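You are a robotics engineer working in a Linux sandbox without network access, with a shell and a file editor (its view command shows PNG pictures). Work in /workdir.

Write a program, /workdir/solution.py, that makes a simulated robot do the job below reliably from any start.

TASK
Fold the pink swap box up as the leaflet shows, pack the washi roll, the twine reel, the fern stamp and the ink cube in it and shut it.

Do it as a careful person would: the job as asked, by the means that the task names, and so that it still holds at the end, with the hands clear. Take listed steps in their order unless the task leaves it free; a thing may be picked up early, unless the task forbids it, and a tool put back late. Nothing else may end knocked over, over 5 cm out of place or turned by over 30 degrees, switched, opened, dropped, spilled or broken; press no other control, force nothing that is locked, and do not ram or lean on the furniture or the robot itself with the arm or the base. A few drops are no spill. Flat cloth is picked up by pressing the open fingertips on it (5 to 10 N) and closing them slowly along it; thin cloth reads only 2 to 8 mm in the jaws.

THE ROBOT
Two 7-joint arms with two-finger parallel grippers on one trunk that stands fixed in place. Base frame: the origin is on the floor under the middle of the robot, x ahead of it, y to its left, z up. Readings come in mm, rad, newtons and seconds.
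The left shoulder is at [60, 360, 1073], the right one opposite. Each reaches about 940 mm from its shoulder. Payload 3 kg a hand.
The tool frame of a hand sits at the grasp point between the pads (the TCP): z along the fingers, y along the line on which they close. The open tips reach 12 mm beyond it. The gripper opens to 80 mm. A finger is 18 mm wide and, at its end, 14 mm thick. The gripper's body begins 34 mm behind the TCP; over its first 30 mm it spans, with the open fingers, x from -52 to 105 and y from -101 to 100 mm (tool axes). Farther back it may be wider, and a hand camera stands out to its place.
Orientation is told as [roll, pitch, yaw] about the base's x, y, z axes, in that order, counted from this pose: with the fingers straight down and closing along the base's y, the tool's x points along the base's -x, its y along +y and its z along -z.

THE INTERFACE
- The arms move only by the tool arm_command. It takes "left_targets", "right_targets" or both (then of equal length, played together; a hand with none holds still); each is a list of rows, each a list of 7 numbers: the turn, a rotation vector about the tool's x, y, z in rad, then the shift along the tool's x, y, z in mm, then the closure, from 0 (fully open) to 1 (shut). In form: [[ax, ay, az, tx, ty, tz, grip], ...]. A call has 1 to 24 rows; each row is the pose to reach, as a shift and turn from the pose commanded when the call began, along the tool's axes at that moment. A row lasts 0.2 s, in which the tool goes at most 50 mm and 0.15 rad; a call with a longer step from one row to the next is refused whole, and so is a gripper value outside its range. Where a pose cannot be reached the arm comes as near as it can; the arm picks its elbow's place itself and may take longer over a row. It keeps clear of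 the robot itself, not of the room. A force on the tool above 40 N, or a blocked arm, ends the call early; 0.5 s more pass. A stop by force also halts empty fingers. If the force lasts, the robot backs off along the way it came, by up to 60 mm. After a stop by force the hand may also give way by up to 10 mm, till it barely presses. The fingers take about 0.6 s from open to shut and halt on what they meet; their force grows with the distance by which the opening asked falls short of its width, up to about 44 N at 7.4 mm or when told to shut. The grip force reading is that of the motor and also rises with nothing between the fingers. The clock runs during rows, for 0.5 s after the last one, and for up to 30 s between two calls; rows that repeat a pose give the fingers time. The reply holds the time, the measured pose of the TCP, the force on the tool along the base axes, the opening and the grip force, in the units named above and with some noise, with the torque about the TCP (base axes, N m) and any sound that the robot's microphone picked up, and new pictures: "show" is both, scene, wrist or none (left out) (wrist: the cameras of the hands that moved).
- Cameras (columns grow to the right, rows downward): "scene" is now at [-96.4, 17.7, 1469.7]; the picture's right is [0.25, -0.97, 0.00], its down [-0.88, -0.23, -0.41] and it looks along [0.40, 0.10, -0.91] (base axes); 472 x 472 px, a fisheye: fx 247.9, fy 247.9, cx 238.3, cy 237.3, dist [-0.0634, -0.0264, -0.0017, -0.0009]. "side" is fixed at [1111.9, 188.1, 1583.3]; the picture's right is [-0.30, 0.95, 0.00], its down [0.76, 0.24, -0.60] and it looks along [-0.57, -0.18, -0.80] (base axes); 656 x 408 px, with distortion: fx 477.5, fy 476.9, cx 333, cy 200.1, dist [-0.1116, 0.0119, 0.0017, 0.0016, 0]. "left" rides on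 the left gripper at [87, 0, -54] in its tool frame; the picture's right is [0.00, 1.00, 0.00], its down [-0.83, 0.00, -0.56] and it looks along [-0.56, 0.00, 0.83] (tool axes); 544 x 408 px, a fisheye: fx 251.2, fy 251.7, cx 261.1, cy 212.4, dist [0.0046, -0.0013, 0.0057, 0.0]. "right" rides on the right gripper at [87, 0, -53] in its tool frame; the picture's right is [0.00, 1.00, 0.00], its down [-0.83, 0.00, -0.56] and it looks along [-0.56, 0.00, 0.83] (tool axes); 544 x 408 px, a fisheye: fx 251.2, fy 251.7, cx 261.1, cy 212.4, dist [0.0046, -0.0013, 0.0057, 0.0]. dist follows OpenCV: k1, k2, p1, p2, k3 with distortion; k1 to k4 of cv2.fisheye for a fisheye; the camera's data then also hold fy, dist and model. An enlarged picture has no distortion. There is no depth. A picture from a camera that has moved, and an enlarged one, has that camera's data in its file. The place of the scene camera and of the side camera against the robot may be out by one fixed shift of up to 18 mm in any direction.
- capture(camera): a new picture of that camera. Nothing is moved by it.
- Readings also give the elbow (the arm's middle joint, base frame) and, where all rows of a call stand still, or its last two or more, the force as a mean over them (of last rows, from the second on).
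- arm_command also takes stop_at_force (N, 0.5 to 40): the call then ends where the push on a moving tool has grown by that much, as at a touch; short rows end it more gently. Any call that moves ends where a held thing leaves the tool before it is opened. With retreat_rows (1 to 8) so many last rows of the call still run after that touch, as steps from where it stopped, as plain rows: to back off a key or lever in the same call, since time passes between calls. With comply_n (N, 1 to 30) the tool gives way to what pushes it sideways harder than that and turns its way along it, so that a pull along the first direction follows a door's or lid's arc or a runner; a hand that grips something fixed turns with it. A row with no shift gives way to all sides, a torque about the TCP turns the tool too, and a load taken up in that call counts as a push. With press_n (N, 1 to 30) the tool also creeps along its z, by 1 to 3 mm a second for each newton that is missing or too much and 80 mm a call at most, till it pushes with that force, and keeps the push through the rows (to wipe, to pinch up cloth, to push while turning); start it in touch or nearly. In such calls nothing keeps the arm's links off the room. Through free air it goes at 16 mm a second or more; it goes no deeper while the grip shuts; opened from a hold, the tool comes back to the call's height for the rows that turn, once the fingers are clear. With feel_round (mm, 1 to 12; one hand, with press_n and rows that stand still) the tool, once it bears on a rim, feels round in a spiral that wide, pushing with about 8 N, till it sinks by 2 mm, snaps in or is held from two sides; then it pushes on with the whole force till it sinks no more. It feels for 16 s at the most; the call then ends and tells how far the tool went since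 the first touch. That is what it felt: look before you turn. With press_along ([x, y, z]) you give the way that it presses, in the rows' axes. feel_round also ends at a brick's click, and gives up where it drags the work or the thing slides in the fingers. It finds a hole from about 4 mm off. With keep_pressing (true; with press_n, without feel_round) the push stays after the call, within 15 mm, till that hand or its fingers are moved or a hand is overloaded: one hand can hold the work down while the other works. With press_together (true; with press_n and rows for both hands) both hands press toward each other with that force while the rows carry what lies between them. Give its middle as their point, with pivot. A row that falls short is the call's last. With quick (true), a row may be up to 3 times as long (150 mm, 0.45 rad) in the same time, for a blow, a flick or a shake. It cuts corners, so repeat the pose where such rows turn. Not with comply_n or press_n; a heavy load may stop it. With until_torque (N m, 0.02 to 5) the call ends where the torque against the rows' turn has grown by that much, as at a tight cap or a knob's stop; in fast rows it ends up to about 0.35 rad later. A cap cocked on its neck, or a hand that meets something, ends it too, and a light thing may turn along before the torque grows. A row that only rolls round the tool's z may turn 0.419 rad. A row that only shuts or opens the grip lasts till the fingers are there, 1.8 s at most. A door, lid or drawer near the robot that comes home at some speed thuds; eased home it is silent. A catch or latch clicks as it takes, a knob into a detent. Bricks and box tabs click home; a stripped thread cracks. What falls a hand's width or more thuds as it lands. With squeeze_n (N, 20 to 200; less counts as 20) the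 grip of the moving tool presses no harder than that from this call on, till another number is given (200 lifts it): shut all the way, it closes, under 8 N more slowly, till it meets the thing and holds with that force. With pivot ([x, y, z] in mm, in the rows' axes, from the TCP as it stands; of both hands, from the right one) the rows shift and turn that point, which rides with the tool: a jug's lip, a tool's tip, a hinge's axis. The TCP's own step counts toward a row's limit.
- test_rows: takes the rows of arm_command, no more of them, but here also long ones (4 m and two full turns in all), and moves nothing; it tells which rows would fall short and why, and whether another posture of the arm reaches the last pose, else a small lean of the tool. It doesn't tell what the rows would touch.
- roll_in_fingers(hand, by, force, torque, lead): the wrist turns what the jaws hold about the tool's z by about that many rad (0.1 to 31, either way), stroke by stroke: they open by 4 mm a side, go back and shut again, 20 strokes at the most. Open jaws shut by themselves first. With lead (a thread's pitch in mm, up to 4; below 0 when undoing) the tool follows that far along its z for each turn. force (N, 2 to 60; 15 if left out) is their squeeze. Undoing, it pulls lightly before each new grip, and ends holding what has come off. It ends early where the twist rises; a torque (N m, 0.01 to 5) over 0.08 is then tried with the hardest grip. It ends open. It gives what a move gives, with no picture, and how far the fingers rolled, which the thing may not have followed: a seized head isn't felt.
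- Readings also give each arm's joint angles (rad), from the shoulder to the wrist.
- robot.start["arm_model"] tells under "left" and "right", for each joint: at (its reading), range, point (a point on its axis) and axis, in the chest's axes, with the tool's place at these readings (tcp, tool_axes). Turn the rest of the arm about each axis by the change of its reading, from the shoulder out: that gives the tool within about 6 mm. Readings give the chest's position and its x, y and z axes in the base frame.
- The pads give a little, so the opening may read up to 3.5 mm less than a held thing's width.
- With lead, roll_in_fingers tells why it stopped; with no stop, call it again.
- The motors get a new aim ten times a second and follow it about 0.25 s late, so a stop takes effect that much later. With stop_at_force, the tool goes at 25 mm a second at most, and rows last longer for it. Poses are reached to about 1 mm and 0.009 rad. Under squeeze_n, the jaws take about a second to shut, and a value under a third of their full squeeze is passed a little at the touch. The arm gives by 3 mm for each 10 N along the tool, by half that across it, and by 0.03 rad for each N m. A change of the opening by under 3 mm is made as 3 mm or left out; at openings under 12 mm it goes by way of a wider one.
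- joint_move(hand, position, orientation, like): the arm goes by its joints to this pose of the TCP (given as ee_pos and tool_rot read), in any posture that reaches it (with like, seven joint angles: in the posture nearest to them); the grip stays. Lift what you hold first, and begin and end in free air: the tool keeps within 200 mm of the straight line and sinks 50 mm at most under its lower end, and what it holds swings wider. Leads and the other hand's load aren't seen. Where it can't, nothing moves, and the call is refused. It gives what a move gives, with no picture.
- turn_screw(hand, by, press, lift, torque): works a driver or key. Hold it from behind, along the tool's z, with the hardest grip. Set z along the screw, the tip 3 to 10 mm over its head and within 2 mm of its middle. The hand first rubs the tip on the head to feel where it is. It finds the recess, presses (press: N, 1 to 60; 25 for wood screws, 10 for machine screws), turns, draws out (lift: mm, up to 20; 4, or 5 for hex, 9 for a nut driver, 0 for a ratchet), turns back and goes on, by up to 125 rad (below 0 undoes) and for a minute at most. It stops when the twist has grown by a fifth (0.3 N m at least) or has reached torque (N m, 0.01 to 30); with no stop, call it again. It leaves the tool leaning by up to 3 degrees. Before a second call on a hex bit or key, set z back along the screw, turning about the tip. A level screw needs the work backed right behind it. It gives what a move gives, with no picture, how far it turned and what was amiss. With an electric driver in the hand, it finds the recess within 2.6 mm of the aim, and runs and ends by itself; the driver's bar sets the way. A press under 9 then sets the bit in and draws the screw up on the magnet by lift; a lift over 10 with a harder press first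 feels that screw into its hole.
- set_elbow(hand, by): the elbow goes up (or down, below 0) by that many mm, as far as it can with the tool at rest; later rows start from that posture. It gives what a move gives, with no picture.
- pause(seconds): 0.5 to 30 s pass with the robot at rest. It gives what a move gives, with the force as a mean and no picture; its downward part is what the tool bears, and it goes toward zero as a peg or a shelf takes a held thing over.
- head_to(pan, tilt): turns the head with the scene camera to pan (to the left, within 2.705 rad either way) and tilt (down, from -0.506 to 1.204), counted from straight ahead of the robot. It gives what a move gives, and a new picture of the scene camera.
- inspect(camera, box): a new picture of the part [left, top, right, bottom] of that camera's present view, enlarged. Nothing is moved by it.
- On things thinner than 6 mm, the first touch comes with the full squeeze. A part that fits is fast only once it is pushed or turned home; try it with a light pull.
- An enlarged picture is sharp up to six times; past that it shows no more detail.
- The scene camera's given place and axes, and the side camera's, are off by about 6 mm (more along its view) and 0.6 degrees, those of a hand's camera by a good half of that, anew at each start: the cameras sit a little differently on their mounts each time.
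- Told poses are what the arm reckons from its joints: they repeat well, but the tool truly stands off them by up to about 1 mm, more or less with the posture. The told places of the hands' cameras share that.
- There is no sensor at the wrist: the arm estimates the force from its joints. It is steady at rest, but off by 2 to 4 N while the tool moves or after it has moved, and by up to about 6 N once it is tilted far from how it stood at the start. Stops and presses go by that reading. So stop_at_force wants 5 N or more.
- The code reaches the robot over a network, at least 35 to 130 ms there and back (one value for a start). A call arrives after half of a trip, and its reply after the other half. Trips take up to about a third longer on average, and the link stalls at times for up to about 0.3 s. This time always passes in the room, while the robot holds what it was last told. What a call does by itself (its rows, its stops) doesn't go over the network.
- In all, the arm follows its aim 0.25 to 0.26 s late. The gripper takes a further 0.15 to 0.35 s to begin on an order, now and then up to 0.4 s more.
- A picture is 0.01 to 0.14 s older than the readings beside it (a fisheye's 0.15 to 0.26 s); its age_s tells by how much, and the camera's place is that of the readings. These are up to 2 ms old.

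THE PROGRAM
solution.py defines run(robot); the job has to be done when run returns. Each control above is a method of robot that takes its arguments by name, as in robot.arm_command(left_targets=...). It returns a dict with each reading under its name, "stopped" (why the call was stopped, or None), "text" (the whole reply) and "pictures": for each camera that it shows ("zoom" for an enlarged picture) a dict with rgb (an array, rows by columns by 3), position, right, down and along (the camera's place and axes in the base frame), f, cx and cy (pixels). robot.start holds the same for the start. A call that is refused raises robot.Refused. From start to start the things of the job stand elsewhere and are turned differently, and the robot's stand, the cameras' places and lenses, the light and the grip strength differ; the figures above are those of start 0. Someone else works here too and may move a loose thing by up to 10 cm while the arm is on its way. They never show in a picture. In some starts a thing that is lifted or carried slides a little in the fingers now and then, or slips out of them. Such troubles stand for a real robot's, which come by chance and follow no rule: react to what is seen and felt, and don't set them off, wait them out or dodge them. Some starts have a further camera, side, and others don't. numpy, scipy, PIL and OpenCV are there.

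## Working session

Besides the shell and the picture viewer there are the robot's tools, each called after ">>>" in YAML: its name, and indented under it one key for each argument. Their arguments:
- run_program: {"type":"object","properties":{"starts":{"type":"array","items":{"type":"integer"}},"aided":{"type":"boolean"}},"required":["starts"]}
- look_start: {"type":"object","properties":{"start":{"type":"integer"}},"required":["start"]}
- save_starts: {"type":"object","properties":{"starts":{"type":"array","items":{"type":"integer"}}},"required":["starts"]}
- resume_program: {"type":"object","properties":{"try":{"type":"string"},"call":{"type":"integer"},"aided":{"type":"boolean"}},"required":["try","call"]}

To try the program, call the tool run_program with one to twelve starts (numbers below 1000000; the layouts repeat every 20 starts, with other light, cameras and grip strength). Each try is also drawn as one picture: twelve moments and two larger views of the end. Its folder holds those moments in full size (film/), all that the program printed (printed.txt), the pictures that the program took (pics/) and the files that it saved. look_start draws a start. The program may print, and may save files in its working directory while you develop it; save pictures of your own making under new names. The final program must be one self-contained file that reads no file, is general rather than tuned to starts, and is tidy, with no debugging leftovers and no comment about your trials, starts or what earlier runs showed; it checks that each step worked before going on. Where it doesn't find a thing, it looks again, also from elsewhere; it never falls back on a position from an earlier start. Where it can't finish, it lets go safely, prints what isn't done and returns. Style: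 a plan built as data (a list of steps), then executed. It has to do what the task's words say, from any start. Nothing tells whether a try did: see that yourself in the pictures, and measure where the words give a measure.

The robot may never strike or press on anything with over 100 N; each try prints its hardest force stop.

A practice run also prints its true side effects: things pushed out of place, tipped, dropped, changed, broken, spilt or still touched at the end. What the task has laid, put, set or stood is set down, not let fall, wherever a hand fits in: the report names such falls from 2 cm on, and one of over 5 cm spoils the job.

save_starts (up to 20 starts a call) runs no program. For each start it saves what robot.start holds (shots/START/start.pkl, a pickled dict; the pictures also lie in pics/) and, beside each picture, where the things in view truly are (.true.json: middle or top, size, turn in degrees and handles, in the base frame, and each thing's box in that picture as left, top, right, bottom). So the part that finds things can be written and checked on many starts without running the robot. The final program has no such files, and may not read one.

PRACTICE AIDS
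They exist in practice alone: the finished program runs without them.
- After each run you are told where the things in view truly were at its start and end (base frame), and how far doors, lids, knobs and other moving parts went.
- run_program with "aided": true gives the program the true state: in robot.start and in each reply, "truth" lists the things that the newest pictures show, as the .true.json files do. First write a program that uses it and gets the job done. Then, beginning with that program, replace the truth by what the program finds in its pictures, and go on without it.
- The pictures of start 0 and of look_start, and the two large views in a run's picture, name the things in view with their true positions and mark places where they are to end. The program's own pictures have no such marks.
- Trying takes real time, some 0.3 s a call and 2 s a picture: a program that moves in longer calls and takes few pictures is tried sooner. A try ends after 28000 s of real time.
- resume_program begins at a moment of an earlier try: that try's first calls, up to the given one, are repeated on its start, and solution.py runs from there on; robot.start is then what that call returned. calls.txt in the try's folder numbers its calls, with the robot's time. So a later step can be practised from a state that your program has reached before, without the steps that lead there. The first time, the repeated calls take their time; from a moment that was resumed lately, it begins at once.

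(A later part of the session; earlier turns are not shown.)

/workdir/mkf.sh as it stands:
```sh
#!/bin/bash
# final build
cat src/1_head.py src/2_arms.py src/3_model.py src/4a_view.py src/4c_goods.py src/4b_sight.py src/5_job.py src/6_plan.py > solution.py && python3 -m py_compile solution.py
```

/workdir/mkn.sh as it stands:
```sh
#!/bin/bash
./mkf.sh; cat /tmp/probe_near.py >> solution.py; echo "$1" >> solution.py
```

>>> resume_program:
  try: "107_start608878"
  call: 115
  aided: true

```text
start 608878: the program ran to its end; ended at 204 s after 4 calls; force stops 0; side effects: swap box is still touched; swap box back is still touched; swap box left side is still touched; picture: runs/114_start608878/film.png
truly, at the start (base frame, mm): pink swap box middle [632.0, 141.0, 761.0], turned 10.0 degrees; washi roll middle [665.0, -103.0, 774.0], turned -90.0 degrees; pink swap box inside top [632.0, 142.0, 763.0], turned 10.0 degrees; twine reel middle [665.0, -183.0, 779.0], turned -90.0 degrees; fern stamp middle [585.0, -103.0, 775.0], turned -86.0 degrees; ink cube middle [585.0, -183.0, 774.0], turned -95.0 degrees; pink swap box back wall middle [615.0, 240.0, 761.0], turned to -0.0 degrees (shut 90.0, open 0.0); pink swap box left back ear middle [521.0, 223.0, 761.0], turned to 0.0 degrees (shut 90.0, open 0.0); pink swap box right back ear middle [709.0, 256.0, 761.0], turned to 0.0 degrees (shut 90.0, open 0.0); pink swap box left side middle [538.0, 125.0, 761.0], turned to 0.0 degrees (shut 90.0, open 0.0); pink swap box right side middle [727.0, 157.0, 761.0], turned to 0.0 degrees (shut 90.0, open 0.0); pink swap box lid middle [599.0, 334.0, 761.0], turned to 0.0 degrees (shut 90.0, open 0.0); box leaflet middle [865.0, 250.0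, 883.0], turned -90.0 degrees; pink swap box left lid wing middle [514.0, 322.0, 761.0], turned to 0.0 degrees (shut 90.0, open 0.0); pink swap box front wall middle [649.0, 41.0, 761.0], turned to -0.0 degrees (shut 90.0, open 0.0); pink swap box right lid wing middle [683.0, 352.0, 761.0], turned to 0.0 degrees (shut 90.0, open 0.0)
truly, at the end (base frame, mm): pink swap box middle [551.0, 171.0, 761.0], turned 4.0 degrees; washi roll middle [665.0, -103.0, 774.0], turned -90.0 degrees; pink swap box inside top [551.0, 173.0, 763.0], turned 4.0 degrees; fern stamp middle [585.0, -103.0, 775.0], turned -86.0 degrees; ink cube middle [585.0, -183.0, 774.0], turned -95.0 degrees; pink swap box left side middle [494.0, 168.0, 775.0], turned to 139.9 degrees (shut 90.0, open 0.0); pink swap box left front ear middle [497.0, 65.0, 779.0], turned to -10.7 degrees (shut 90.0, open 0.0); pink swap box right side middle [628.0, 176.0, 783.0], turned to 83.5 degrees (shut 90.0, open 0.0); pink swap box back wall middle [545.0, 272.0, 761.0], turned to 0.0 degrees (shut 90.0, open 0.0); pink swap box right back ear middle [622.0, 276.0, 783.0], turned to -0.5 degrees (shut 90.0, open 0.0); pink swap box front wall middle [558.0, 71.0, 762.0], turned to 0.1 degrees (shut 90.0, open 0.0); pink swap box wall top middle [559.0, 46.0, 762.0], turned to 0.1 degrees (shut 90.0, open 0.0); pink swap box left back ear middle [485.0, 267.0, 779.0], turned to -10.6 degrees (shut 90.0, open 0.0); pink swap box inner wall middle [561.0, 21.0, 762.0], turned to -0.0 degrees (shut 90.0, open 0.0); pink swap box right front ear middle [634.0, 73.0, 783.0], turned to -0.5 degrees (shut 90.0, open 0.0); pink swap box lid middle [539.0, 367.0, 762.0], turned to -0.0 degrees (shut 90.0, open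 0.0)
truly, parts that move: pink swap box back wall turns from 90 (shut) to 0 (open) degrees: -0 at the start, -0 to -0 on the way, 0 at the end; pink swap box left back ear turns from 90 (shut) to 0 (open) degrees: 0 at the start, -10.6 to 0 on the way, -10.6 at the end; pink swap box right back ear turns from 90 (shut) to 0 (open) degrees: 0 at the start, -0.5 to 0 on the way, -0.5 at the end; pink swap box left side turns from 90 (shut) to 0 (open) degrees: 0 at the start, 0 to 139.9 on the way, 139.9 at the end; pink swap box right side turns from 90 (shut) to 0 (open) degrees: 0 at the start, 0 to 83.6 on the way, 83.5 at the end; pink swap box lid turns from 90 (shut) to 0 (open) degrees: 0 at the start, 0 to 0 on the way, -0 at the end; pink swap box left lid wing turns from 90 (shut) to 0 (open) degrees: 0 at the start, 0 to 0 on the way, 0 at the end; pink swap box front wall turns from 90 (shut) to 0 (open) degrees: -0 at the start, -0 to 0.1 on the way, 0.1 at the end
[542.3 172.1   0.3] 759.6638612226774 [543.  171.8   0.7]
24 [[-117.0, -17.0], [-117.0, -11.0], [-117.0, -6.0], [-116.0, -3.0], [-116.0, 0.0], [-115.0, 3.0], [-114.0, 6.0], [-112.0, 11.0], [-109.0, 16.0], [-104.0, 20.0], [-100.0, 24.0], [-95.0, 26.0], [-90.0, 28.0], [-84.0, 29.0], [-79.0, 29.0], [-73.0, 28.0], [-68.0, 26.0], [-64.0, 23.0]]
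99 L [4.3, 1.4, 21.2] [581.2, 210.2, 777.2] R [-11.8, -3.4, 3.0] [-45.   20.3] flap 139.8 [551.0, 171.0, 761.0] 4.0 0
```

```bash
cd /workdir && ./mkn.sh "CHANGE={}; CUTS=(0,99); SEE=True; PIN=16"
```

```text
(no output)
```

>>> resume_program:
  try: "107_start608878"
  call: 104
  aided: true

```text
start 608878: the program ran to its end; ended at 228 s after 25 calls; force stops 0; side effects: none; picture: runs/115_start608878/film.png
truly, at the start (base frame, mm): pink swap box middle [632.0, 141.0, 761.0], turned 10.0 degrees; washi roll middle [665.0, -103.0, 774.0], turned -90.0 degrees; pink swap box inside top [632.0, 142.0, 763.0], turned 10.0 degrees; twine reel middle [665.0, -183.0, 779.0], turned -90.0 degrees; fern stamp middle [585.0, -103.0, 775.0], turned -86.0 degrees; ink cube middle [585.0, -183.0, 774.0], turned -95.0 degrees; pink swap box back wall middle [615.0, 240.0, 761.0], turned to -0.0 degrees (shut 90.0, open 0.0); pink swap box left back ear middle [521.0, 223.0, 761.0], turned to 0.0 degrees (shut 90.0, open 0.0); pink swap box right back ear middle [709.0, 256.0, 761.0], turned to 0.0 degrees (shut 90.0, open 0.0); pink swap box left side middle [538.0, 125.0, 761.0], turned to 0.0 degrees (shut 90.0, open 0.0); pink swap box right side middle [727.0, 157.0, 761.0], turned to 0.0 degrees (shut 90.0, open 0.0); pink swap box lid middle [599.0, 334.0, 761.0], turned to 0.0 degrees (shut 90.0, open 0.0); box leaflet middle [865.0, 250.0, 883.0], turned -90.0 degrees; pink swap box left lid wing middle [514.0, 322.0, 761.0], turned to 0.0 degrees (shut 90.0, open 0.0); pink swap box front wall middle [649.0, 41.0, 761.0], turned to -0.0 degrees (shut 90.0, open 0.0); pink swap box right lid wing middle [683.0, 352.0, 761.0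], turned to 0.0 degrees (shut 90.0, open 0.0)
truly, at the end (base frame, mm): pink swap box middle [554.0, 171.0, 762.0], turned 6.0 degrees; washi roll middle [665.0, -103.0, 774.0], turned -90.0 degrees; pink swap box inside top [553.0, 172.0, 763.0], turned 6.0 degrees; twine reel middle [665.0, -183.0, 779.0], turned -90.0 degrees; fern stamp middle [585.0, -103.0, 775.0], turned -86.0 degrees; ink cube middle [585.0, -183.0, 774.0], turned -95.0 degrees; pink swap box left front ear middle [486.0, 61.0, 783.0], turned to -1.2 degrees (shut 90.0, open 0.0); pink swap box inner wall middle [569.0, 21.0, 762.0], turned to -0.0 degrees (shut 90.0, open 0.0); pink swap box lid flap middle [525.0, 457.0, 762.0], turned to 0.0 degrees (shut 90.0, open 0.0); pink swap box lid middle [534.0, 366.0, 762.0], turned to -0.0 degrees (shut 90.0, open 0.0); pink swap box wall top middle [566.0, 46.0, 762.0], turned to 0.1 degrees (shut 90.0, open 0.0); pink swap box front wall middle [564.0, 71.0, 762.0], turned to 0.0 degrees (shut 90.0, open 0.0); pink swap box right lid wing middle [619.0, 378.0, 762.0], turned to 0.7 degrees (shut 90.0, open 0.0); pink swap box right front ear middle [640.0, 76.0, 783.0], turned to -0.5 degrees (shut 90.0, open 0.0); pink swap box left lid wing middle [448.0, 360.0, 762.0], turned to 0.0 degrees (shut 90.0, open 0.0); pink swap box right back ear middle [620.0, 278.0, 783.0], turned to -0.5 degrees (shut 90.0, open 0.0)
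truly, parts that move: pink swap box back wall turns from 90 (shut) to 0 (open) degrees: -0 at the start, -0 to -0 on the way, 0 at the end; pink swap box left back ear turns from 90 (shut) to 0 (open) degrees: 0 at the start, -2.5 to 0 on the way, -1.2 at the end; pink swap box right back ear turns from 90 (shut) to 0 (open) degrees: 0 at the start, -0.5 to 0 on the way, -0.5 at the end; pink swap box left side turns from 90 (shut) to 0 (open) degrees: 0 at the start, 0 to 135.6 on the way, 80.5 at the end; pink swap box right side turns from 90 (shut) to 0 (open) degrees: 0 at the start, 0 to 83.6 on the way, 83.4 at the end; pink swap box lid turns from 90 (shut) to 0 (open) degrees: 0 at the start, 0 to 0 on the way, -0 at the end; pink swap box left lid wing turns from 90 (shut) to 0 (open) degrees: 0 at the start, 0 to 0 on the way, 0 at the end; pink swap box front wall turns from 90 (shut) to 0 (open) degrees: -0 at the start, -0 to -0 on the way, 0 at the end
[542.  173.    0.7]
24 rows
99 L [4.2, -1.1, 15.5] [579.7, 210.4, 777.4] R [-8.9, -3.1, 1.1] flap 135.4 [555.0, 171.0, 761.0] 6.0 0
end [554.  170.8   5.8] [None, None]
```

```bash
cd /workdir && ./mkf.sh && cmp solution.py /tmp/solution_107.py && echo SAME && wc solution.py && python3 -m py_compile solution.py && echo OK; awk 'length>120' solution.py | wc -l; grep -nE "open\(|pickle|truth|imwrite|np\.save|np\.load|DEBUG|debug|TODO|trial|start [0-9]" solution.py | head -30
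```

```text
SAME
 1928 11589 95843 solution.py
OK
0
683:            trials = [state + unit[k] * (angle - state[k]) for angle in span(-36, 135, step)]
684:            state = max([state] + trials, key=score)
923:        numbers = climb(lambda trial: overlap(close, build(trial)), numbers, moves)
925:        numbers = climb(lambda trial: overlap([v for v in views if v not in close], build(trial)), numbers, moves)
```

```bash
cd /workdir && sed -n 1,560p solution.py
```

```text
"""Folds the pink swap box as its leaflet shows, packs the four goods in it and shuts it.

Lengths are in mm and angles in degrees. Most places are given in the box frame: its origin lies on
the table under the middle of the box's floor, x points to the far side, y to the lid and z up.
"""
import re
from dataclasses import dataclass, field
from functools import partial
from itertools import product
from typing import Callable, NamedTuple, Optional

import cv2
import numpy as np
from scipy.ndimage import gaussian_filter, maximum_filter1d
from scipy.optimize import least_squares
from scipy.spatial.transform import Rotation

HANDS = ('left', 'right')
OTHER = {'left': 'right', 'right': 'left'}
UP = np.array([0.0, 0.0, 1.0])


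class Trouble(Exception):
    """Something did not go as planned; the step may be tried again."""


def vec(*values):
    return np.array(values, float)


def sin(degrees):
    return np.sin(np.radians(degrees))


def cos(degrees):
    return np.cos(np.radians(degrees))


def turn(x=0.0, y=0.0, z=0.0):
    """The matrix of a rotation vector in degrees."""
    return cv2.Rodrigues(np.radians(vec(x, y, z)))[0]


def wrap(angle, middle=0.0, period=360.0):
    """The like of the angle that lies nearest to the middle."""
    return (angle - middle + period / 2) % period + middle - period / 2


def span(first, last, step):
    """Evenly spaced values from first to last, no further apart than step."""
    return np.linspace(first, last, int(np.ceil(abs(last - first) / step - 1e-9)) + 1)


# ---------------------------------------------------------------------------------------------- arms

FINGERS_DOWN = np.diag([-1.0, 1.0, -1.0])
TIP = (0, 0, 12)                            # the end of the fingers, in tool axes
WRIST = 207.0                               # from the grasp point back to the wrist's joint
FINGER_WIDTH, FINGER_THICKNESS, FULL_OPENING = 18.0, 13.3, 80.0
SHOULDER = {'left': vec(60, 360), 'right': vec(60, -360)}
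SHOULDER_HEIGHT, ARM_LENGTH, WRIST_OFFSET = 1073.0, 695.0, 88.0
MIDDLE_YAW = {'left': -45.0, 'right': 45.0}     # of the wrist's range, seen from the shoulder


def attitude(yaw, to_x=0.0, to_y=0.0):
    """Fingers down and turned by yaw, with the wrist leaning toward x and y by so many degrees."""
    return turn(-to_y, to_x, 0) @ turn(z=yaw) @ FINGERS_DOWN


class Pose(NamedTuple):
    """A place of the tool in the base frame, and the jaws' opening (None keeps it)."""
    position: np.ndarray
    axes: np.ndarray
    width: Optional[float] = None

    def raised(self, by):
        return self._replace(position=self.position + by * UP)

    def shifted(self, x, y):
        return self._replace(position=self.position + (x, y, 0))

    def turned(self, rotation, about):
        return Pose(about + rotation @ (self.position - about), rotation @ self.axes, self.width)

    @property
    def tip(self):
        return self.position + self.axes @ TIP

    @property
    def yaw(self):
        return wrap(np.degrees(np.arctan2(-self.axes[1, 0], -self.axes[0, 0])), 90)


def reaches(hand, pose):
    """Whether the wrist of a hand that points down stays well within the arm's length."""
    wrist = pose.position - WRIST * pose.axes[:, 2]
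    return np.hypot(np.linalg.norm(wrist[:2] - SHOULDER[hand]) - WRIST_OFFSET, wrist[2] - SHOULDER_HEIGHT) < ARM_LENGTH


class Arms:
    """Plays paths of base-frame poses on the robot and keeps its latest readings."""

    def __init__(self, robot):
        self.robot = robot
        self.reply = robot.start
        self.aim = {hand: self.measured(hand)._replace(width=self.opening(hand)) for hand in HANDS}
        self.carrying = False
        self.clicks = 0

    def measured(self, hand):
        axes = Rotation.from_euler('xyz', self.reply[f'{hand}_tool_rot']).as_matrix() @ FINGERS_DOWN
        return Pose(vec(*self.reply[f'{hand}_ee_pos']), axes)

    def opening(self, hand):
        return min(max(self.reply[f'{hand}_width'], 0.0), FULL_OPENING)

    def force(self, hand):
        return vec(*self.reply[f'{hand}_contact_force'])

    def settle(self, hand):
        """Counts the next rows from where the hand really is."""
        self.aim[hand] = self.measured(hand)._replace(width=self.aim[hand].width)

    def elbow(self, hand):
        return vec(*self.reply[f'{hand}_elbow'])

    def pause(self, seconds):
        self.reply = self.robot.pause(seconds=seconds)

    @staticmethod
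    def _numbers(hand, pose):
        """A pose as position, yaw, leans and opening, with the yaw inside the wrist's range."""
        back = -pose.axes[:, 2]
        lean = back[:2] * np.degrees(np.arccos(min(back[2], 1.0))) / max(np.hypot(*back[:2]), 1e-9)
        level = turn(lean[1], -lean[0], 0) @ pose.axes @ FINGERS_DOWN
        reach = pose.position[:2] - SHOULDER[hand]
        middle = MIDDLE_YAW[hand] + np.degrees(np.arctan2(reach[1], reach[0]))
        yaw = wrap(np.degrees(np.arctan2(level[1, 0], level[0, 0])), middle)
        return vec(*pose.position, yaw, *lean, pose.width)

    def _rows(self, paths, step, swing):
        """Cuts the paths into rows of equal count, none longer than step and swing."""
        rows = {hand: [] for hand in paths}
        start = dict(self.aim)
        for poses in zip(*paths.values()):
            legs = {}
            for hand, pose in zip(paths, poses):
                pose = pose if pose.width is not None else pose._replace(width=start[hand].width)
                legs[hand] = self._numbers(hand, start[hand]), self._numbers(hand, pose)
                start[hand] = pose
            count = max(max(np.linalg.norm((b - a)[:3]) / step, np.linalg.norm((b - a)[3:6]) / swing)
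                        for a, b in legs.values())
            for hand, (a, b) in legs.items():
                for n in np.linspace(a, b, max(1, int(np.ceil(count - 1e-6))) + 1)[1:]:
                    rows[hand].append(Pose(n[:3], attitude(*n[3:6]), n[6]))
        return rows

    def _target(self, hand, pose):
        now = self.aim[hand]
        rotation = Rotation.from_matrix(now.axes.T @ pose.axes).as_rotvec()
        closure = np.clip(1 - pose.width / FULL_OPENING, 0, 1)
        return [float(v) for v in (*rotation, *now.axes.T @ (pose.position - now.position), closure)]

    def move(self, paths, step=45.0, swing=6.8, dwell=0, **options):
        """Plays a list of poses for each hand. Returns False where the touch asked for ended it."""
        rows = self._rows(paths, step, swing)
        rows = {hand: poses + poses[-1:] * dwell for hand, poses in rows.items()}
        while any(rows.values()):
            batch = {hand: poses[:24] for hand, poses in rows.items()}
            targets = {f'{hand}_targets': [self._target(hand, p) for p in batch[hand]] for hand in batch}
            try:
                self.reply = self.robot.arm_command(**targets, **options)
            except self.robot.Refused as refusal:
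                raise Trouble(f'a move was refused: {refusal}') from refusal
            text, stopped = self.reply['text'], self.reply['stopped'] or ''
            self.clicks += sum(sounds.count('click') for sounds in re.findall(r'heard:.*', text))
            row = re.search(r'row (\d+)', stopped)
            played = int(row.group(1)) if row else 24
            short = 'out of reach' in text
            for hand, poses in batch.items():
                self.aim[hand] = goal = poses[:played][-1]
                if stopped or short or 'press_n' in options:
                    self.settle(hand)
                if short and np.linalg.norm(self.aim[hand].position - goal.position) > 6:
                    raise Trouble('a pose is out of reach')
            if 'as much as' in stopped:
                return False
            if stopped and (self.carrying or 'left the tool' not in stopped):
                raise Trouble(stopped)
            rows = {hand: poses[played:] for hand, poses in rows.items()}
            if stopped:
                rows = self._rows(rows, step, swing)
        return True

    def go(self, hand, *poses, **options):
        return self.move({hand: poses}, **options)

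    def jaws(self, hand, width, **options):
        self.go(hand, self.aim[hand]._replace(width=width), dwell=3, **options)

    def bear(self, hand, newtons, keep=True):
        """Pushes straight down with a force; with keep the push stays while the other hand works."""
        way = [float(v) for v in -UP @ self.aim[hand].axes]
        self.go(hand, self.aim[hand], dwell=6, press_n=newtons, press_along=way, keep_pressing=keep)

    def rise(self, hand, height):
        """Goes straight up until the fingertips are at that height, if they are lower."""
        if height > self.aim[hand].tip[2] + 1:
            self.go(hand, self.aim[hand].raised(height - self.aim[hand].tip[2]), step=30, dwell=1)
            self.settle(hand)

    def swing_elbow(self, hand, to=0.0, slack=0.12):
        """Turns the upper arm to an angle in rad, outward from over the arm, and rights a wrist that has flipped."""
        heading, lift, swing, elbow, roll, bend, spin = self.reply[f'{hand}_joint angles']
        flipped = abs(roll) > 2.0
        if abs(swing - to) < slack and not flipped:
            return
        wrist = (0, 0.7, spin + roll) if flipped else (roll, bend, spin)
        like = [float(v) for v in (heading + swing - to, lift * np.cos(swing), to, elbow, *wrist)]
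        position = self.measured(hand).position + 60 * UP * flipped
        try:
            self.reply = self.robot.joint_move(hand=hand, position=position.tolist(), like=like,
                                               orientation=list(self.reply[f'{hand}_tool_rot']))
        except self.robot.Refused:
            return
        self.settle(hand)

    def fly(self, hand, pose, height, **options):
        """Goes to a pose by way of free air: up to the height, across, and straight down."""
        self.rise(hand, height)
        above = pose.raised(max(0.0, height - pose.tip[2]))
        self.go(hand, above, dwell=1)
        self.swing_elbow(hand, slack=1.1)
        if above.position[2] > pose.position[2] + 1:
            self.go(hand, pose, dwell=1, **options)
        self.settle(hand)


# ---------------------------------------------------------------------------------------------- the box

CARD = 2.8
FLOOR_X, FLOOR_Y = 74.0, 79.0               # from the middle to the creases round the floor
WALL, WALL_TOP = 43.5, 6.0
LID_X, LID_LENGTH = 70.0, 145.5
SIDE_WIDTH, WING_WIDTH, TUCK_WIDTH = 42.0, 33.5, 35.0
EAR_Y = 75.5
RIM = WALL + CARD                           # height of the standing walls
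FRONT_MIDDLE = -FLOOR_Y + WALL_TOP / 2      # y of the middle of the double front wall


class Panel(NamedTuple):
    """A part of the flat blank; it folds up about the line from hinge along axis."""
    parent: Optional[str]
    hinge: tuple
    axis: tuple
    outline: tuple


def both_halves(*points):
    return points + tuple((-x, y) for x, y in reversed(points))


def build_panels():
    panels = {
        'floor': Panel(None, (0, 0), (1, 0), both_halves((74, -79), (74, 79))),
        'front wall': Panel('floor', (0, -79), (-1, 0), both_halves((75, -122), (75, -79))),
        'wall top': Panel('front wall', (0, -122), (-1, 0), both_halves((71, -128), (71, -122))),
        'inner wall': Panel('wall top', (0, -128), (-1, 0), both_halves(
            (22, -167.7), (24, -170.5), (57, -170.5), (59, -167.7), (68, -167.7), (70.7, -128))),
        'back wall': Panel('floor', (0, 79), (1, 0), both_halves((73, 79), (73, 122.5))),
        'lid': Panel('back wall', (0, 122.5), (1, 0), both_halves((70, 122.5), (70, 269.5))),
        'tuck': Panel('lid', (0, 269.5), (1, 0), both_halves((65, 269.5), (52.5, 304))),
    }
    far = {
        'side': Panel('floor', (74, 0), (0, -1), ((74, -75), (116, -75), (116, 76), (74, 76))),
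        'front ear': Panel('{} side', (0, -75), (-1, 0),
                           ((77, -75), (77, -129.3), (104.3, -129.3), (114, -110.5), (114, -75))),
        'back ear': Panel('{} side', (0, 76), (1, 0),
                          ((77, 76), (114, 76), (114, 107), (104, 126.3), (77, 126.3))),
        'wing': Panel('lid', (70, 0), (0, -1), ((70, 130), (76, 131.5), (82, 135.5), (89, 143), (96, 153.5),
                                                (103.5, 167), (103.5, 249.5), (70, 262.5))),
    }
    for name, p in far.items():
        for side, s in (('far', 1), ('near', -1)):
            panels[f'{side} {name}'] = Panel(p.parent.format(side), (s * p.hinge[0], p.hinge[1]),
                                             (p.axis[0], s * p.axis[1]),
                                             tuple((s * x, y) for x, y in p.outline[::s]))
    return panels


PANELS = build_panels()


class Looks(NamedTuple):
    """Colours as the logarithms of red, green and blue, counted from those of the tray."""
    bands: tuple                            # of the side: lower and upper height, how far it stands back, and colour
    top: tuple
    marks: tuple = ()                       # ellipses on the top: half axes, turn and colour
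    underside: Optional[tuple] = None       # where it is unlike the top


class Item(NamedTuple):
    """One of the goods: its size and looks, and where and with which yaw of the hand it is set in the box."""
    name: str
    length: float
    width: float                            # the size that the jaws close on
    height: float
    period: float                           # the least turn that leaves it as it was; 0 for a round thing
    looks: Looks
    slot: tuple
    slot_yaw: float

    def ways_to_lie(self):
        """Its own axes as it stands upright, and as it rests on each of the faces that are unlike its foot."""
        on_end = [turn(y=90)] if self.length > self.width else []
        upside_down = [turn(x=180)] if self.looks.underside else []
        return [np.eye(3), turn(x=90)] + on_end + upside_down


WHITE, GREY, WOOD, BOX_PINK = (0.05, 0.08, 0.05), (-0.8, -0.8, -0.8), (-0.55, -0.8, -1.1), (-0.15, -0.6, -0.45)
ITEMS = (
    Item('washi roll', 45, 45, 20, 0, slot=(-28, 37), slot_yaw=155, looks=Looks(
        bands=((0, 20, 0, (-1.4, -0.8, -0.8)),),
        top=(-0.7, -0.2, -0.15), marks=((16, 16, 0, WHITE), (14, 14, 0, GREY)))),
    Item('twine reel', 36, 36, 30, 0, slot=(29, 38), slot_yaw=25, looks=Looks(
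        bands=((0, 3, 0, WOOD), (3, 27, 2.5, (-0.7, -1.4, -1.35)), (27, 30, 0, WOOD)),
        top=(0.0, -0.2, -0.48))),
    Item('fern stamp', 47.5, 33.5, 22, 180, slot=(29, -23), slot_yaw=180, looks=Looks(
        bands=((0, 3, 1, (-0.9, -1.6, -1.65)), (3, 22, 0, WOOD)),
        top=(0.16, 0.05, -0.18), marks=((22, 6.5, 31, (-0.4, -0.5, -0.7)),), underside=(-0.55, -1.4, -1.45))),
    Item('ink cube', 33, 33, 21, 90, slot=(-30, -23), slot_yaw=180, looks=Looks(
        bands=((0, 10, 0.5, (-1.45, -1.45, -1.4)), (10, 21, 0, (-0.9, -1.2, -1.4))),
        top=(-0.58, -0.9, -1.15), marks=((13.5, 13.5, 0, WHITE),), underside=(-1.2, -1.2, -1.1))),
)
FOOT = 3.5                                  # the goods stand about this high: on the tray or on the card
TRAY_RIM = 12.0
TRAY_HALF, GOODS_HALF = 85.0, 40.0          # from the tray's middle to its rim and to the rows of goods
COMPASS = np.column_stack((cos(np.arange(0, 360, 5)), sin(np.arange(0, 360, 5))))
CUBE = np.array(list(product((-1, 1), repeat=3)))
DRUM = np.array([(x, y, z) for x, y in COMPASS for z in (-1, 1)])


class Spot(NamedTuple):
    """Where and how an item lies: its middle, and its own axes along length, width and height."""
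    item: Item
    middle: np.ndarray
    axes: Optional[np.ndarray] = None       # None while it may lean or lie in any way

    @property
    def hull(self):
        """Points on its edges, counted from its middle; with no axes, points that enclose it however it lies."""
        half = vec(self.item.length, self.item.width, self.item.height) / 2
        corners = (CUBE if self.item.period else DRUM) * half
        return DRUM * np.linalg.norm(corners[0]) if self.axes is None else corners @ self.axes.T

    @property
    def height(self):
        return np.ptp(self.hull[:, 2])

    @property
    def top(self):
        return self.middle[2] + self.height / 2

    @property
    def is_upright(self):
        return self.axes is not None and self.axes[2, 2] > 0.9

    @property
    def rolls(self):
        return not self.item.period and not self.is_upright

    def width(self, yaw):
        """Its size between the jaws of a hand with this yaw."""
        return np.ptp(self.hull @ turn(z=yaw)[:, 1])

    def gap_to(self, points):
        """How far points lie outside its outline as seen from above."""
        return ((points - self.middle[:2]) @ COMPASS.T - (self.hull[:, :2] @ COMPASS.T).max(axis=0)).max(axis=-1)

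    def moved(self, shift=(0, 0, 0), yaw=0.0):
        return Spot(self.item, self.middle + shift, None if self.axes is None else turn(z=yaw) @ self.axes)


# ---------------------------------------------------------------------------------------------- pictures

def read(image, pixels):
    """The image's values at sub-pixel places; NaN outside it."""
    flat = pixels.reshape(-1, pixels.shape[-2], 2).astype(np.float32)
    values = cv2.remap(image, flat, None, cv2.INTER_LINEAR, borderValue=(np.nan,) * 4)
    return values.reshape(pixels.shape[:-1] + image.shape[2:])


def gripper_blinds(tool):
    """Outlines of what an open gripper hides from its own camera."""
    return [tool.position + np.array([(10, y, z) for y in span(y0, y1, 10)]
                                     + [(10, y, -60) for y in span(y1, y0, 10)]) @ tool.axes.T
            for y0, y1, z in ((-95, -30, 17), (30, 95, 17), (-250, 250, -27))]


def arm_blinds(tool, elbow, picture):
    """Discs that cover a hand and its forearm in a picture from afar."""
    balls = [(tool.position + tool.axes @ point, radius) for point, radius in (
        ((0, -46, -12), 30), ((0, 46, -12), 30), ((0, -60, -70), 55), ((0, 60, -70), 55), ((80, 0, -65), 45),
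        ((0, 0, -80), 65), ((0, 0, -130), 65), ((0, 0, -170), 70))]
    wrist = tool.position - WRIST * tool.axes[:, 2]
    balls += [(point, 85) for point in np.linspace(wrist, elbow, 12)]
    ring = np.outer(cos(span(0, 360, 20)), picture['right']) + np.outer(sin(span(0, 360, 20)), picture['down'])
    return [point + radius * ring for point, radius in balls]


class View:
    """A picture and its camera.

    The mount is a shift and a turn that correct the camera's told place. The blinds outline what the robot hides.
    """

    def __init__(self, picture, camera, mount, blinds=()):
        self.camera, self.picture = camera, picture
        self.told_axes = np.array([picture[axis] for axis in ('right', 'down', 'along')], float)
        self.remount(mount)
        self.rgb = picture['rgb'].astype(np.float32)
        self.hidden = hidden = self._unlit() | (self.cover(blinds) > 0)
        red, green, blue = cv2.split(self.rgb)
        light, chroma = red + green + blue, red + blue - 2 * green
        lit = ~hidden & (light > np.median(light[~hidden]) * 0.6)
        chroma -= light * np.percentile(chroma[lit] / light[lit], 35)
        self.pink = np.clip(cv2.GaussianBlur(chroma / (light + 60), (0, 0), 0.8) / 0.06 - 1.2, -1, 1) * ~hidden
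        self.chroma = np.where(hidden, np.nan, cv2.GaussianBlur(chroma, (0, 0), 0.6)).astype(np.float32)
        self.shade = np.where(hidden, np.nan, cv2.GaussianBlur(np.log(light + 40), (0, 0), 0.6)).astype(np.float32)
        self.rgb[hidden] = np.nan

    def remount(self, mount):
        self.position = vec(*self.picture['position']) + mount[:3] @ self.told_axes
        self.axes = turn(*mount[3:]) @ self.told_axes

    def _unlit(self):
        """The pixels that lie outside the lens's circle."""
        dark = (cv2.blur(self.rgb.max(axis=2), (5, 5)) < 12).astype(np.uint8)
        rows, columns = np.indices(dark.shape)
        off_axis = np.hypot(columns - self.picture['cx'], rows - self.picture['cy']) / self.picture['f']
        return (cv2.dilate(dark, np.ones((11, 11))) > 0) & (off_axis > 0.85)

    def project(self, points):
        local = (points - self.position) @ self.axes.T
        aside = np.hypot(local[..., 0], local[..., 1]) + 1e-9
        angle = np.arctan2(aside, local[..., 2])
        if self.picture.get('model') == 'fisheye':
            bent = angle * np.polyval([*self.picture['dist'][3::-1], 1], np.minimum(angle, 1.3) ** 2)
        else:
            bent = np.tan(np.minimum(angle, 1.3))
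        focal = self.picture['f'], self.picture.get('fy', self.picture['f'])
        middle = self.picture['cx'], self.picture['cy']
        return local[..., :2] * (bent / aside)[..., None] * focal + middle

    def cover(self, outlines):
        """A mask of the pixels inside any of these outlines."""
        mask = np.zeros(self.rgb.shape[:2], np.uint8)
        for outline in outlines:
            cv2.fillPoly(mask, [np.round(self.project(outline) * 16).astype(np.int32)], 1, shift=4)
        return mask

    def from_above(self, image, middle, half, step=1.0):
        """What the image shows of a level square round a point; rows run along y, columns along x."""
        x, y = np.meshgrid(*[np.arange(-half, half + step / 2, step)] * 2)
        return read(image, self.project(middle + np.dstack((x, y, 0 * x))))


# ---------------------------------------------------------------------------------------------- the box in pictures

FLAT_ORIGIN = vec(120, 175)


def draw_flat_blank():
    """The number of the panel, counted from 1, at each millimetre of the flat blank."""
    flat = np.zeros((484, 241), np.uint8)
    for number, panel in enumerate(PANELS.values(), 1):
        cv2.fillPoly(flat, [np.round(np.array(panel.outline) + FLAT_ORIGIN).astype(np.int32)], number)
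    return flat


def trace_rims():
    """Points along the panels' outlines: their panel, place and outward direction on the flat blank."""
    rows = []
    for number, panel in enumerate(PANELS.values()):
        corners = np.array(panel.outline, float)
        sense = np.sign(cv2.contourArea(corners.astype(np.float32), True))
        for a, b in zip(corners, np.roll(corners, -1, axis=0)):
            count = max(1, round(np.linalg.norm(b - a) / 5))
            outward = sense * vec(b[1] - a[1], a[0] - b[0]) / np.linalg.norm(b - a)
            rows += [(number, *a + (b - a) * (k + 0.5) / count, 0, *outward, 0) for k in range(count)]
    rows = np.array(rows)
    return rows[:, 0].astype(int), rows[:, 1:4], rows[:, 4:]


FLAT_BLANK = draw_flat_blank()
RIM_PANEL, RIM_POINT, RIM_OUTWARD = trace_rims()
CREASES = list(PANELS)[1:]


def is_cut(panel, point, outward):
    """Whether the outline is a cut edge at this point, and not a crease."""
    name = list(PANELS)[panel]
    column, row = np.round((point + 1.8 * outward)[:2] + FLAT_ORIGIN).astype(int)
    beyond = list(PANELS)[FLAT_BLANK[row, column] - 1] if FLAT_BLANK[row, column] else ''
    return not beyond or name != PANELS[beyond].parent and beyond != PANELS[name].parent


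RIM_IS_CUT = np.array([is_cut(*rim) for rim in zip(RIM_PANEL, RIM_POINT, RIM_OUTWARD)])


class Shape:
    """The box at a state: x, y and yaw of its floor, then the angles of its creases."""

    def __init__(self, state, table):
        frames = {'floor': (turn(z=state[2]), vec(*state[:2], table + CARD / 2))}
        for name, angle in zip(CREASES, state[3:]):
            panel = PANELS[name]
            axes, origin = frames[panel.parent]
            folded = axes @ turn(*vec(*panel.axis) * angle)
            frames[name] = folded, origin + (axes - folded)[:, :2] @ panel.hinge
        self.axes, self.origins = map(np.array, zip(*frames.values()))
        angles = dict(zip(CREASES, state[3:]))
        self.covered = np.array([name.endswith('ear') and angles[name.split()[1] + ' wall'] > 75
                                 for name in PANELS])[RIM_PANEL]
        self.outward = np.einsum('nij,nj->ni', self.axes[RIM_PANEL], RIM_OUTWARD)
        self.middle_rim = np.einsum('nij,nj->ni', self.axes[RIM_PANEL], RIM_POINT) + self.origins[RIM_PANEL]

    def rim(self, view):
        """The outlines of the pink: the faces turned to the camera, and the cuts along the flutes."""
        normals = self.axes[:, :, 2]
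        facing = np.tanh(((view.position - self.origins) * normals).sum(axis=1) / 10)
        cut_shown = np.clip(((view.position - self.middle_rim) * self.outward).sum(axis=1) / 10, 0, 1)
        depth = CARD * (0.5 - cut_shown * RIM_IS_CUT * RIM_OUTWARD[:, 1] ** 2)
        return self.middle_rim + (normals * facing[:, None])[RIM_PANEL] * depth[:, None]

    def cover(self, view):
        return view.cover(np.split(self.rim(view), np.flatnonzero(np.diff(RIM_PANEL)) + 1))

    def first_hit(self, view, points):
        """How far before each point its line of sight first meets card; -inf where it meets none."""
        eye = np.einsum('pji,pj->pi', self.axes, view.position - self.origins)[:, None]
        rays = (points - view.position) @ self.axes
        share = -eye[..., 2] / (rays[..., 2] + 1e-9)
        spot = np.clip(eye[..., :2] + share[..., None] * rays[..., :2] + FLAT_ORIGIN + 0.5,
                       0, vec(*FLAT_BLANK.shape[::-1]) - 1).astype(int)
        met = (FLAT_BLANK[spot[..., 1], spot[..., 0]] == np.arange(1, len(PANELS) + 1)[:, None]) & (share > 0)
        return (1 - np.where(met, share, np.inf).min(axis=0)) * np.linalg.norm(points - view.position, axis=1)

    def edges(self, view):
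        """The rim as the camera sees it."""
        rim = self.rim(view)
        along = np.cross(self.axes[RIM_PANEL, :, 2], self.outward)
        sight = (rim - view.position) / np.linalg.norm(rim - view.position, axis=1, keepdims=True)
        across = np.cross(along, sight)
        across *= np.sign((across * self.outward).sum(axis=1, keepdims=True)) / np.linalg.norm(
            across, axis=1, keepdims=True)
        pixels = view.project(rim)
        tangent, beyond = view.project(rim + along) - pixels, view.project(rim + across) - pixels
        normal = tangent[:, ::-1] * (1, -1)
        normal *= np.sign((normal * beyond).sum(axis=1, keepdims=True)) / np.linalg.norm(normal, axis=1, keepdims=True)
```

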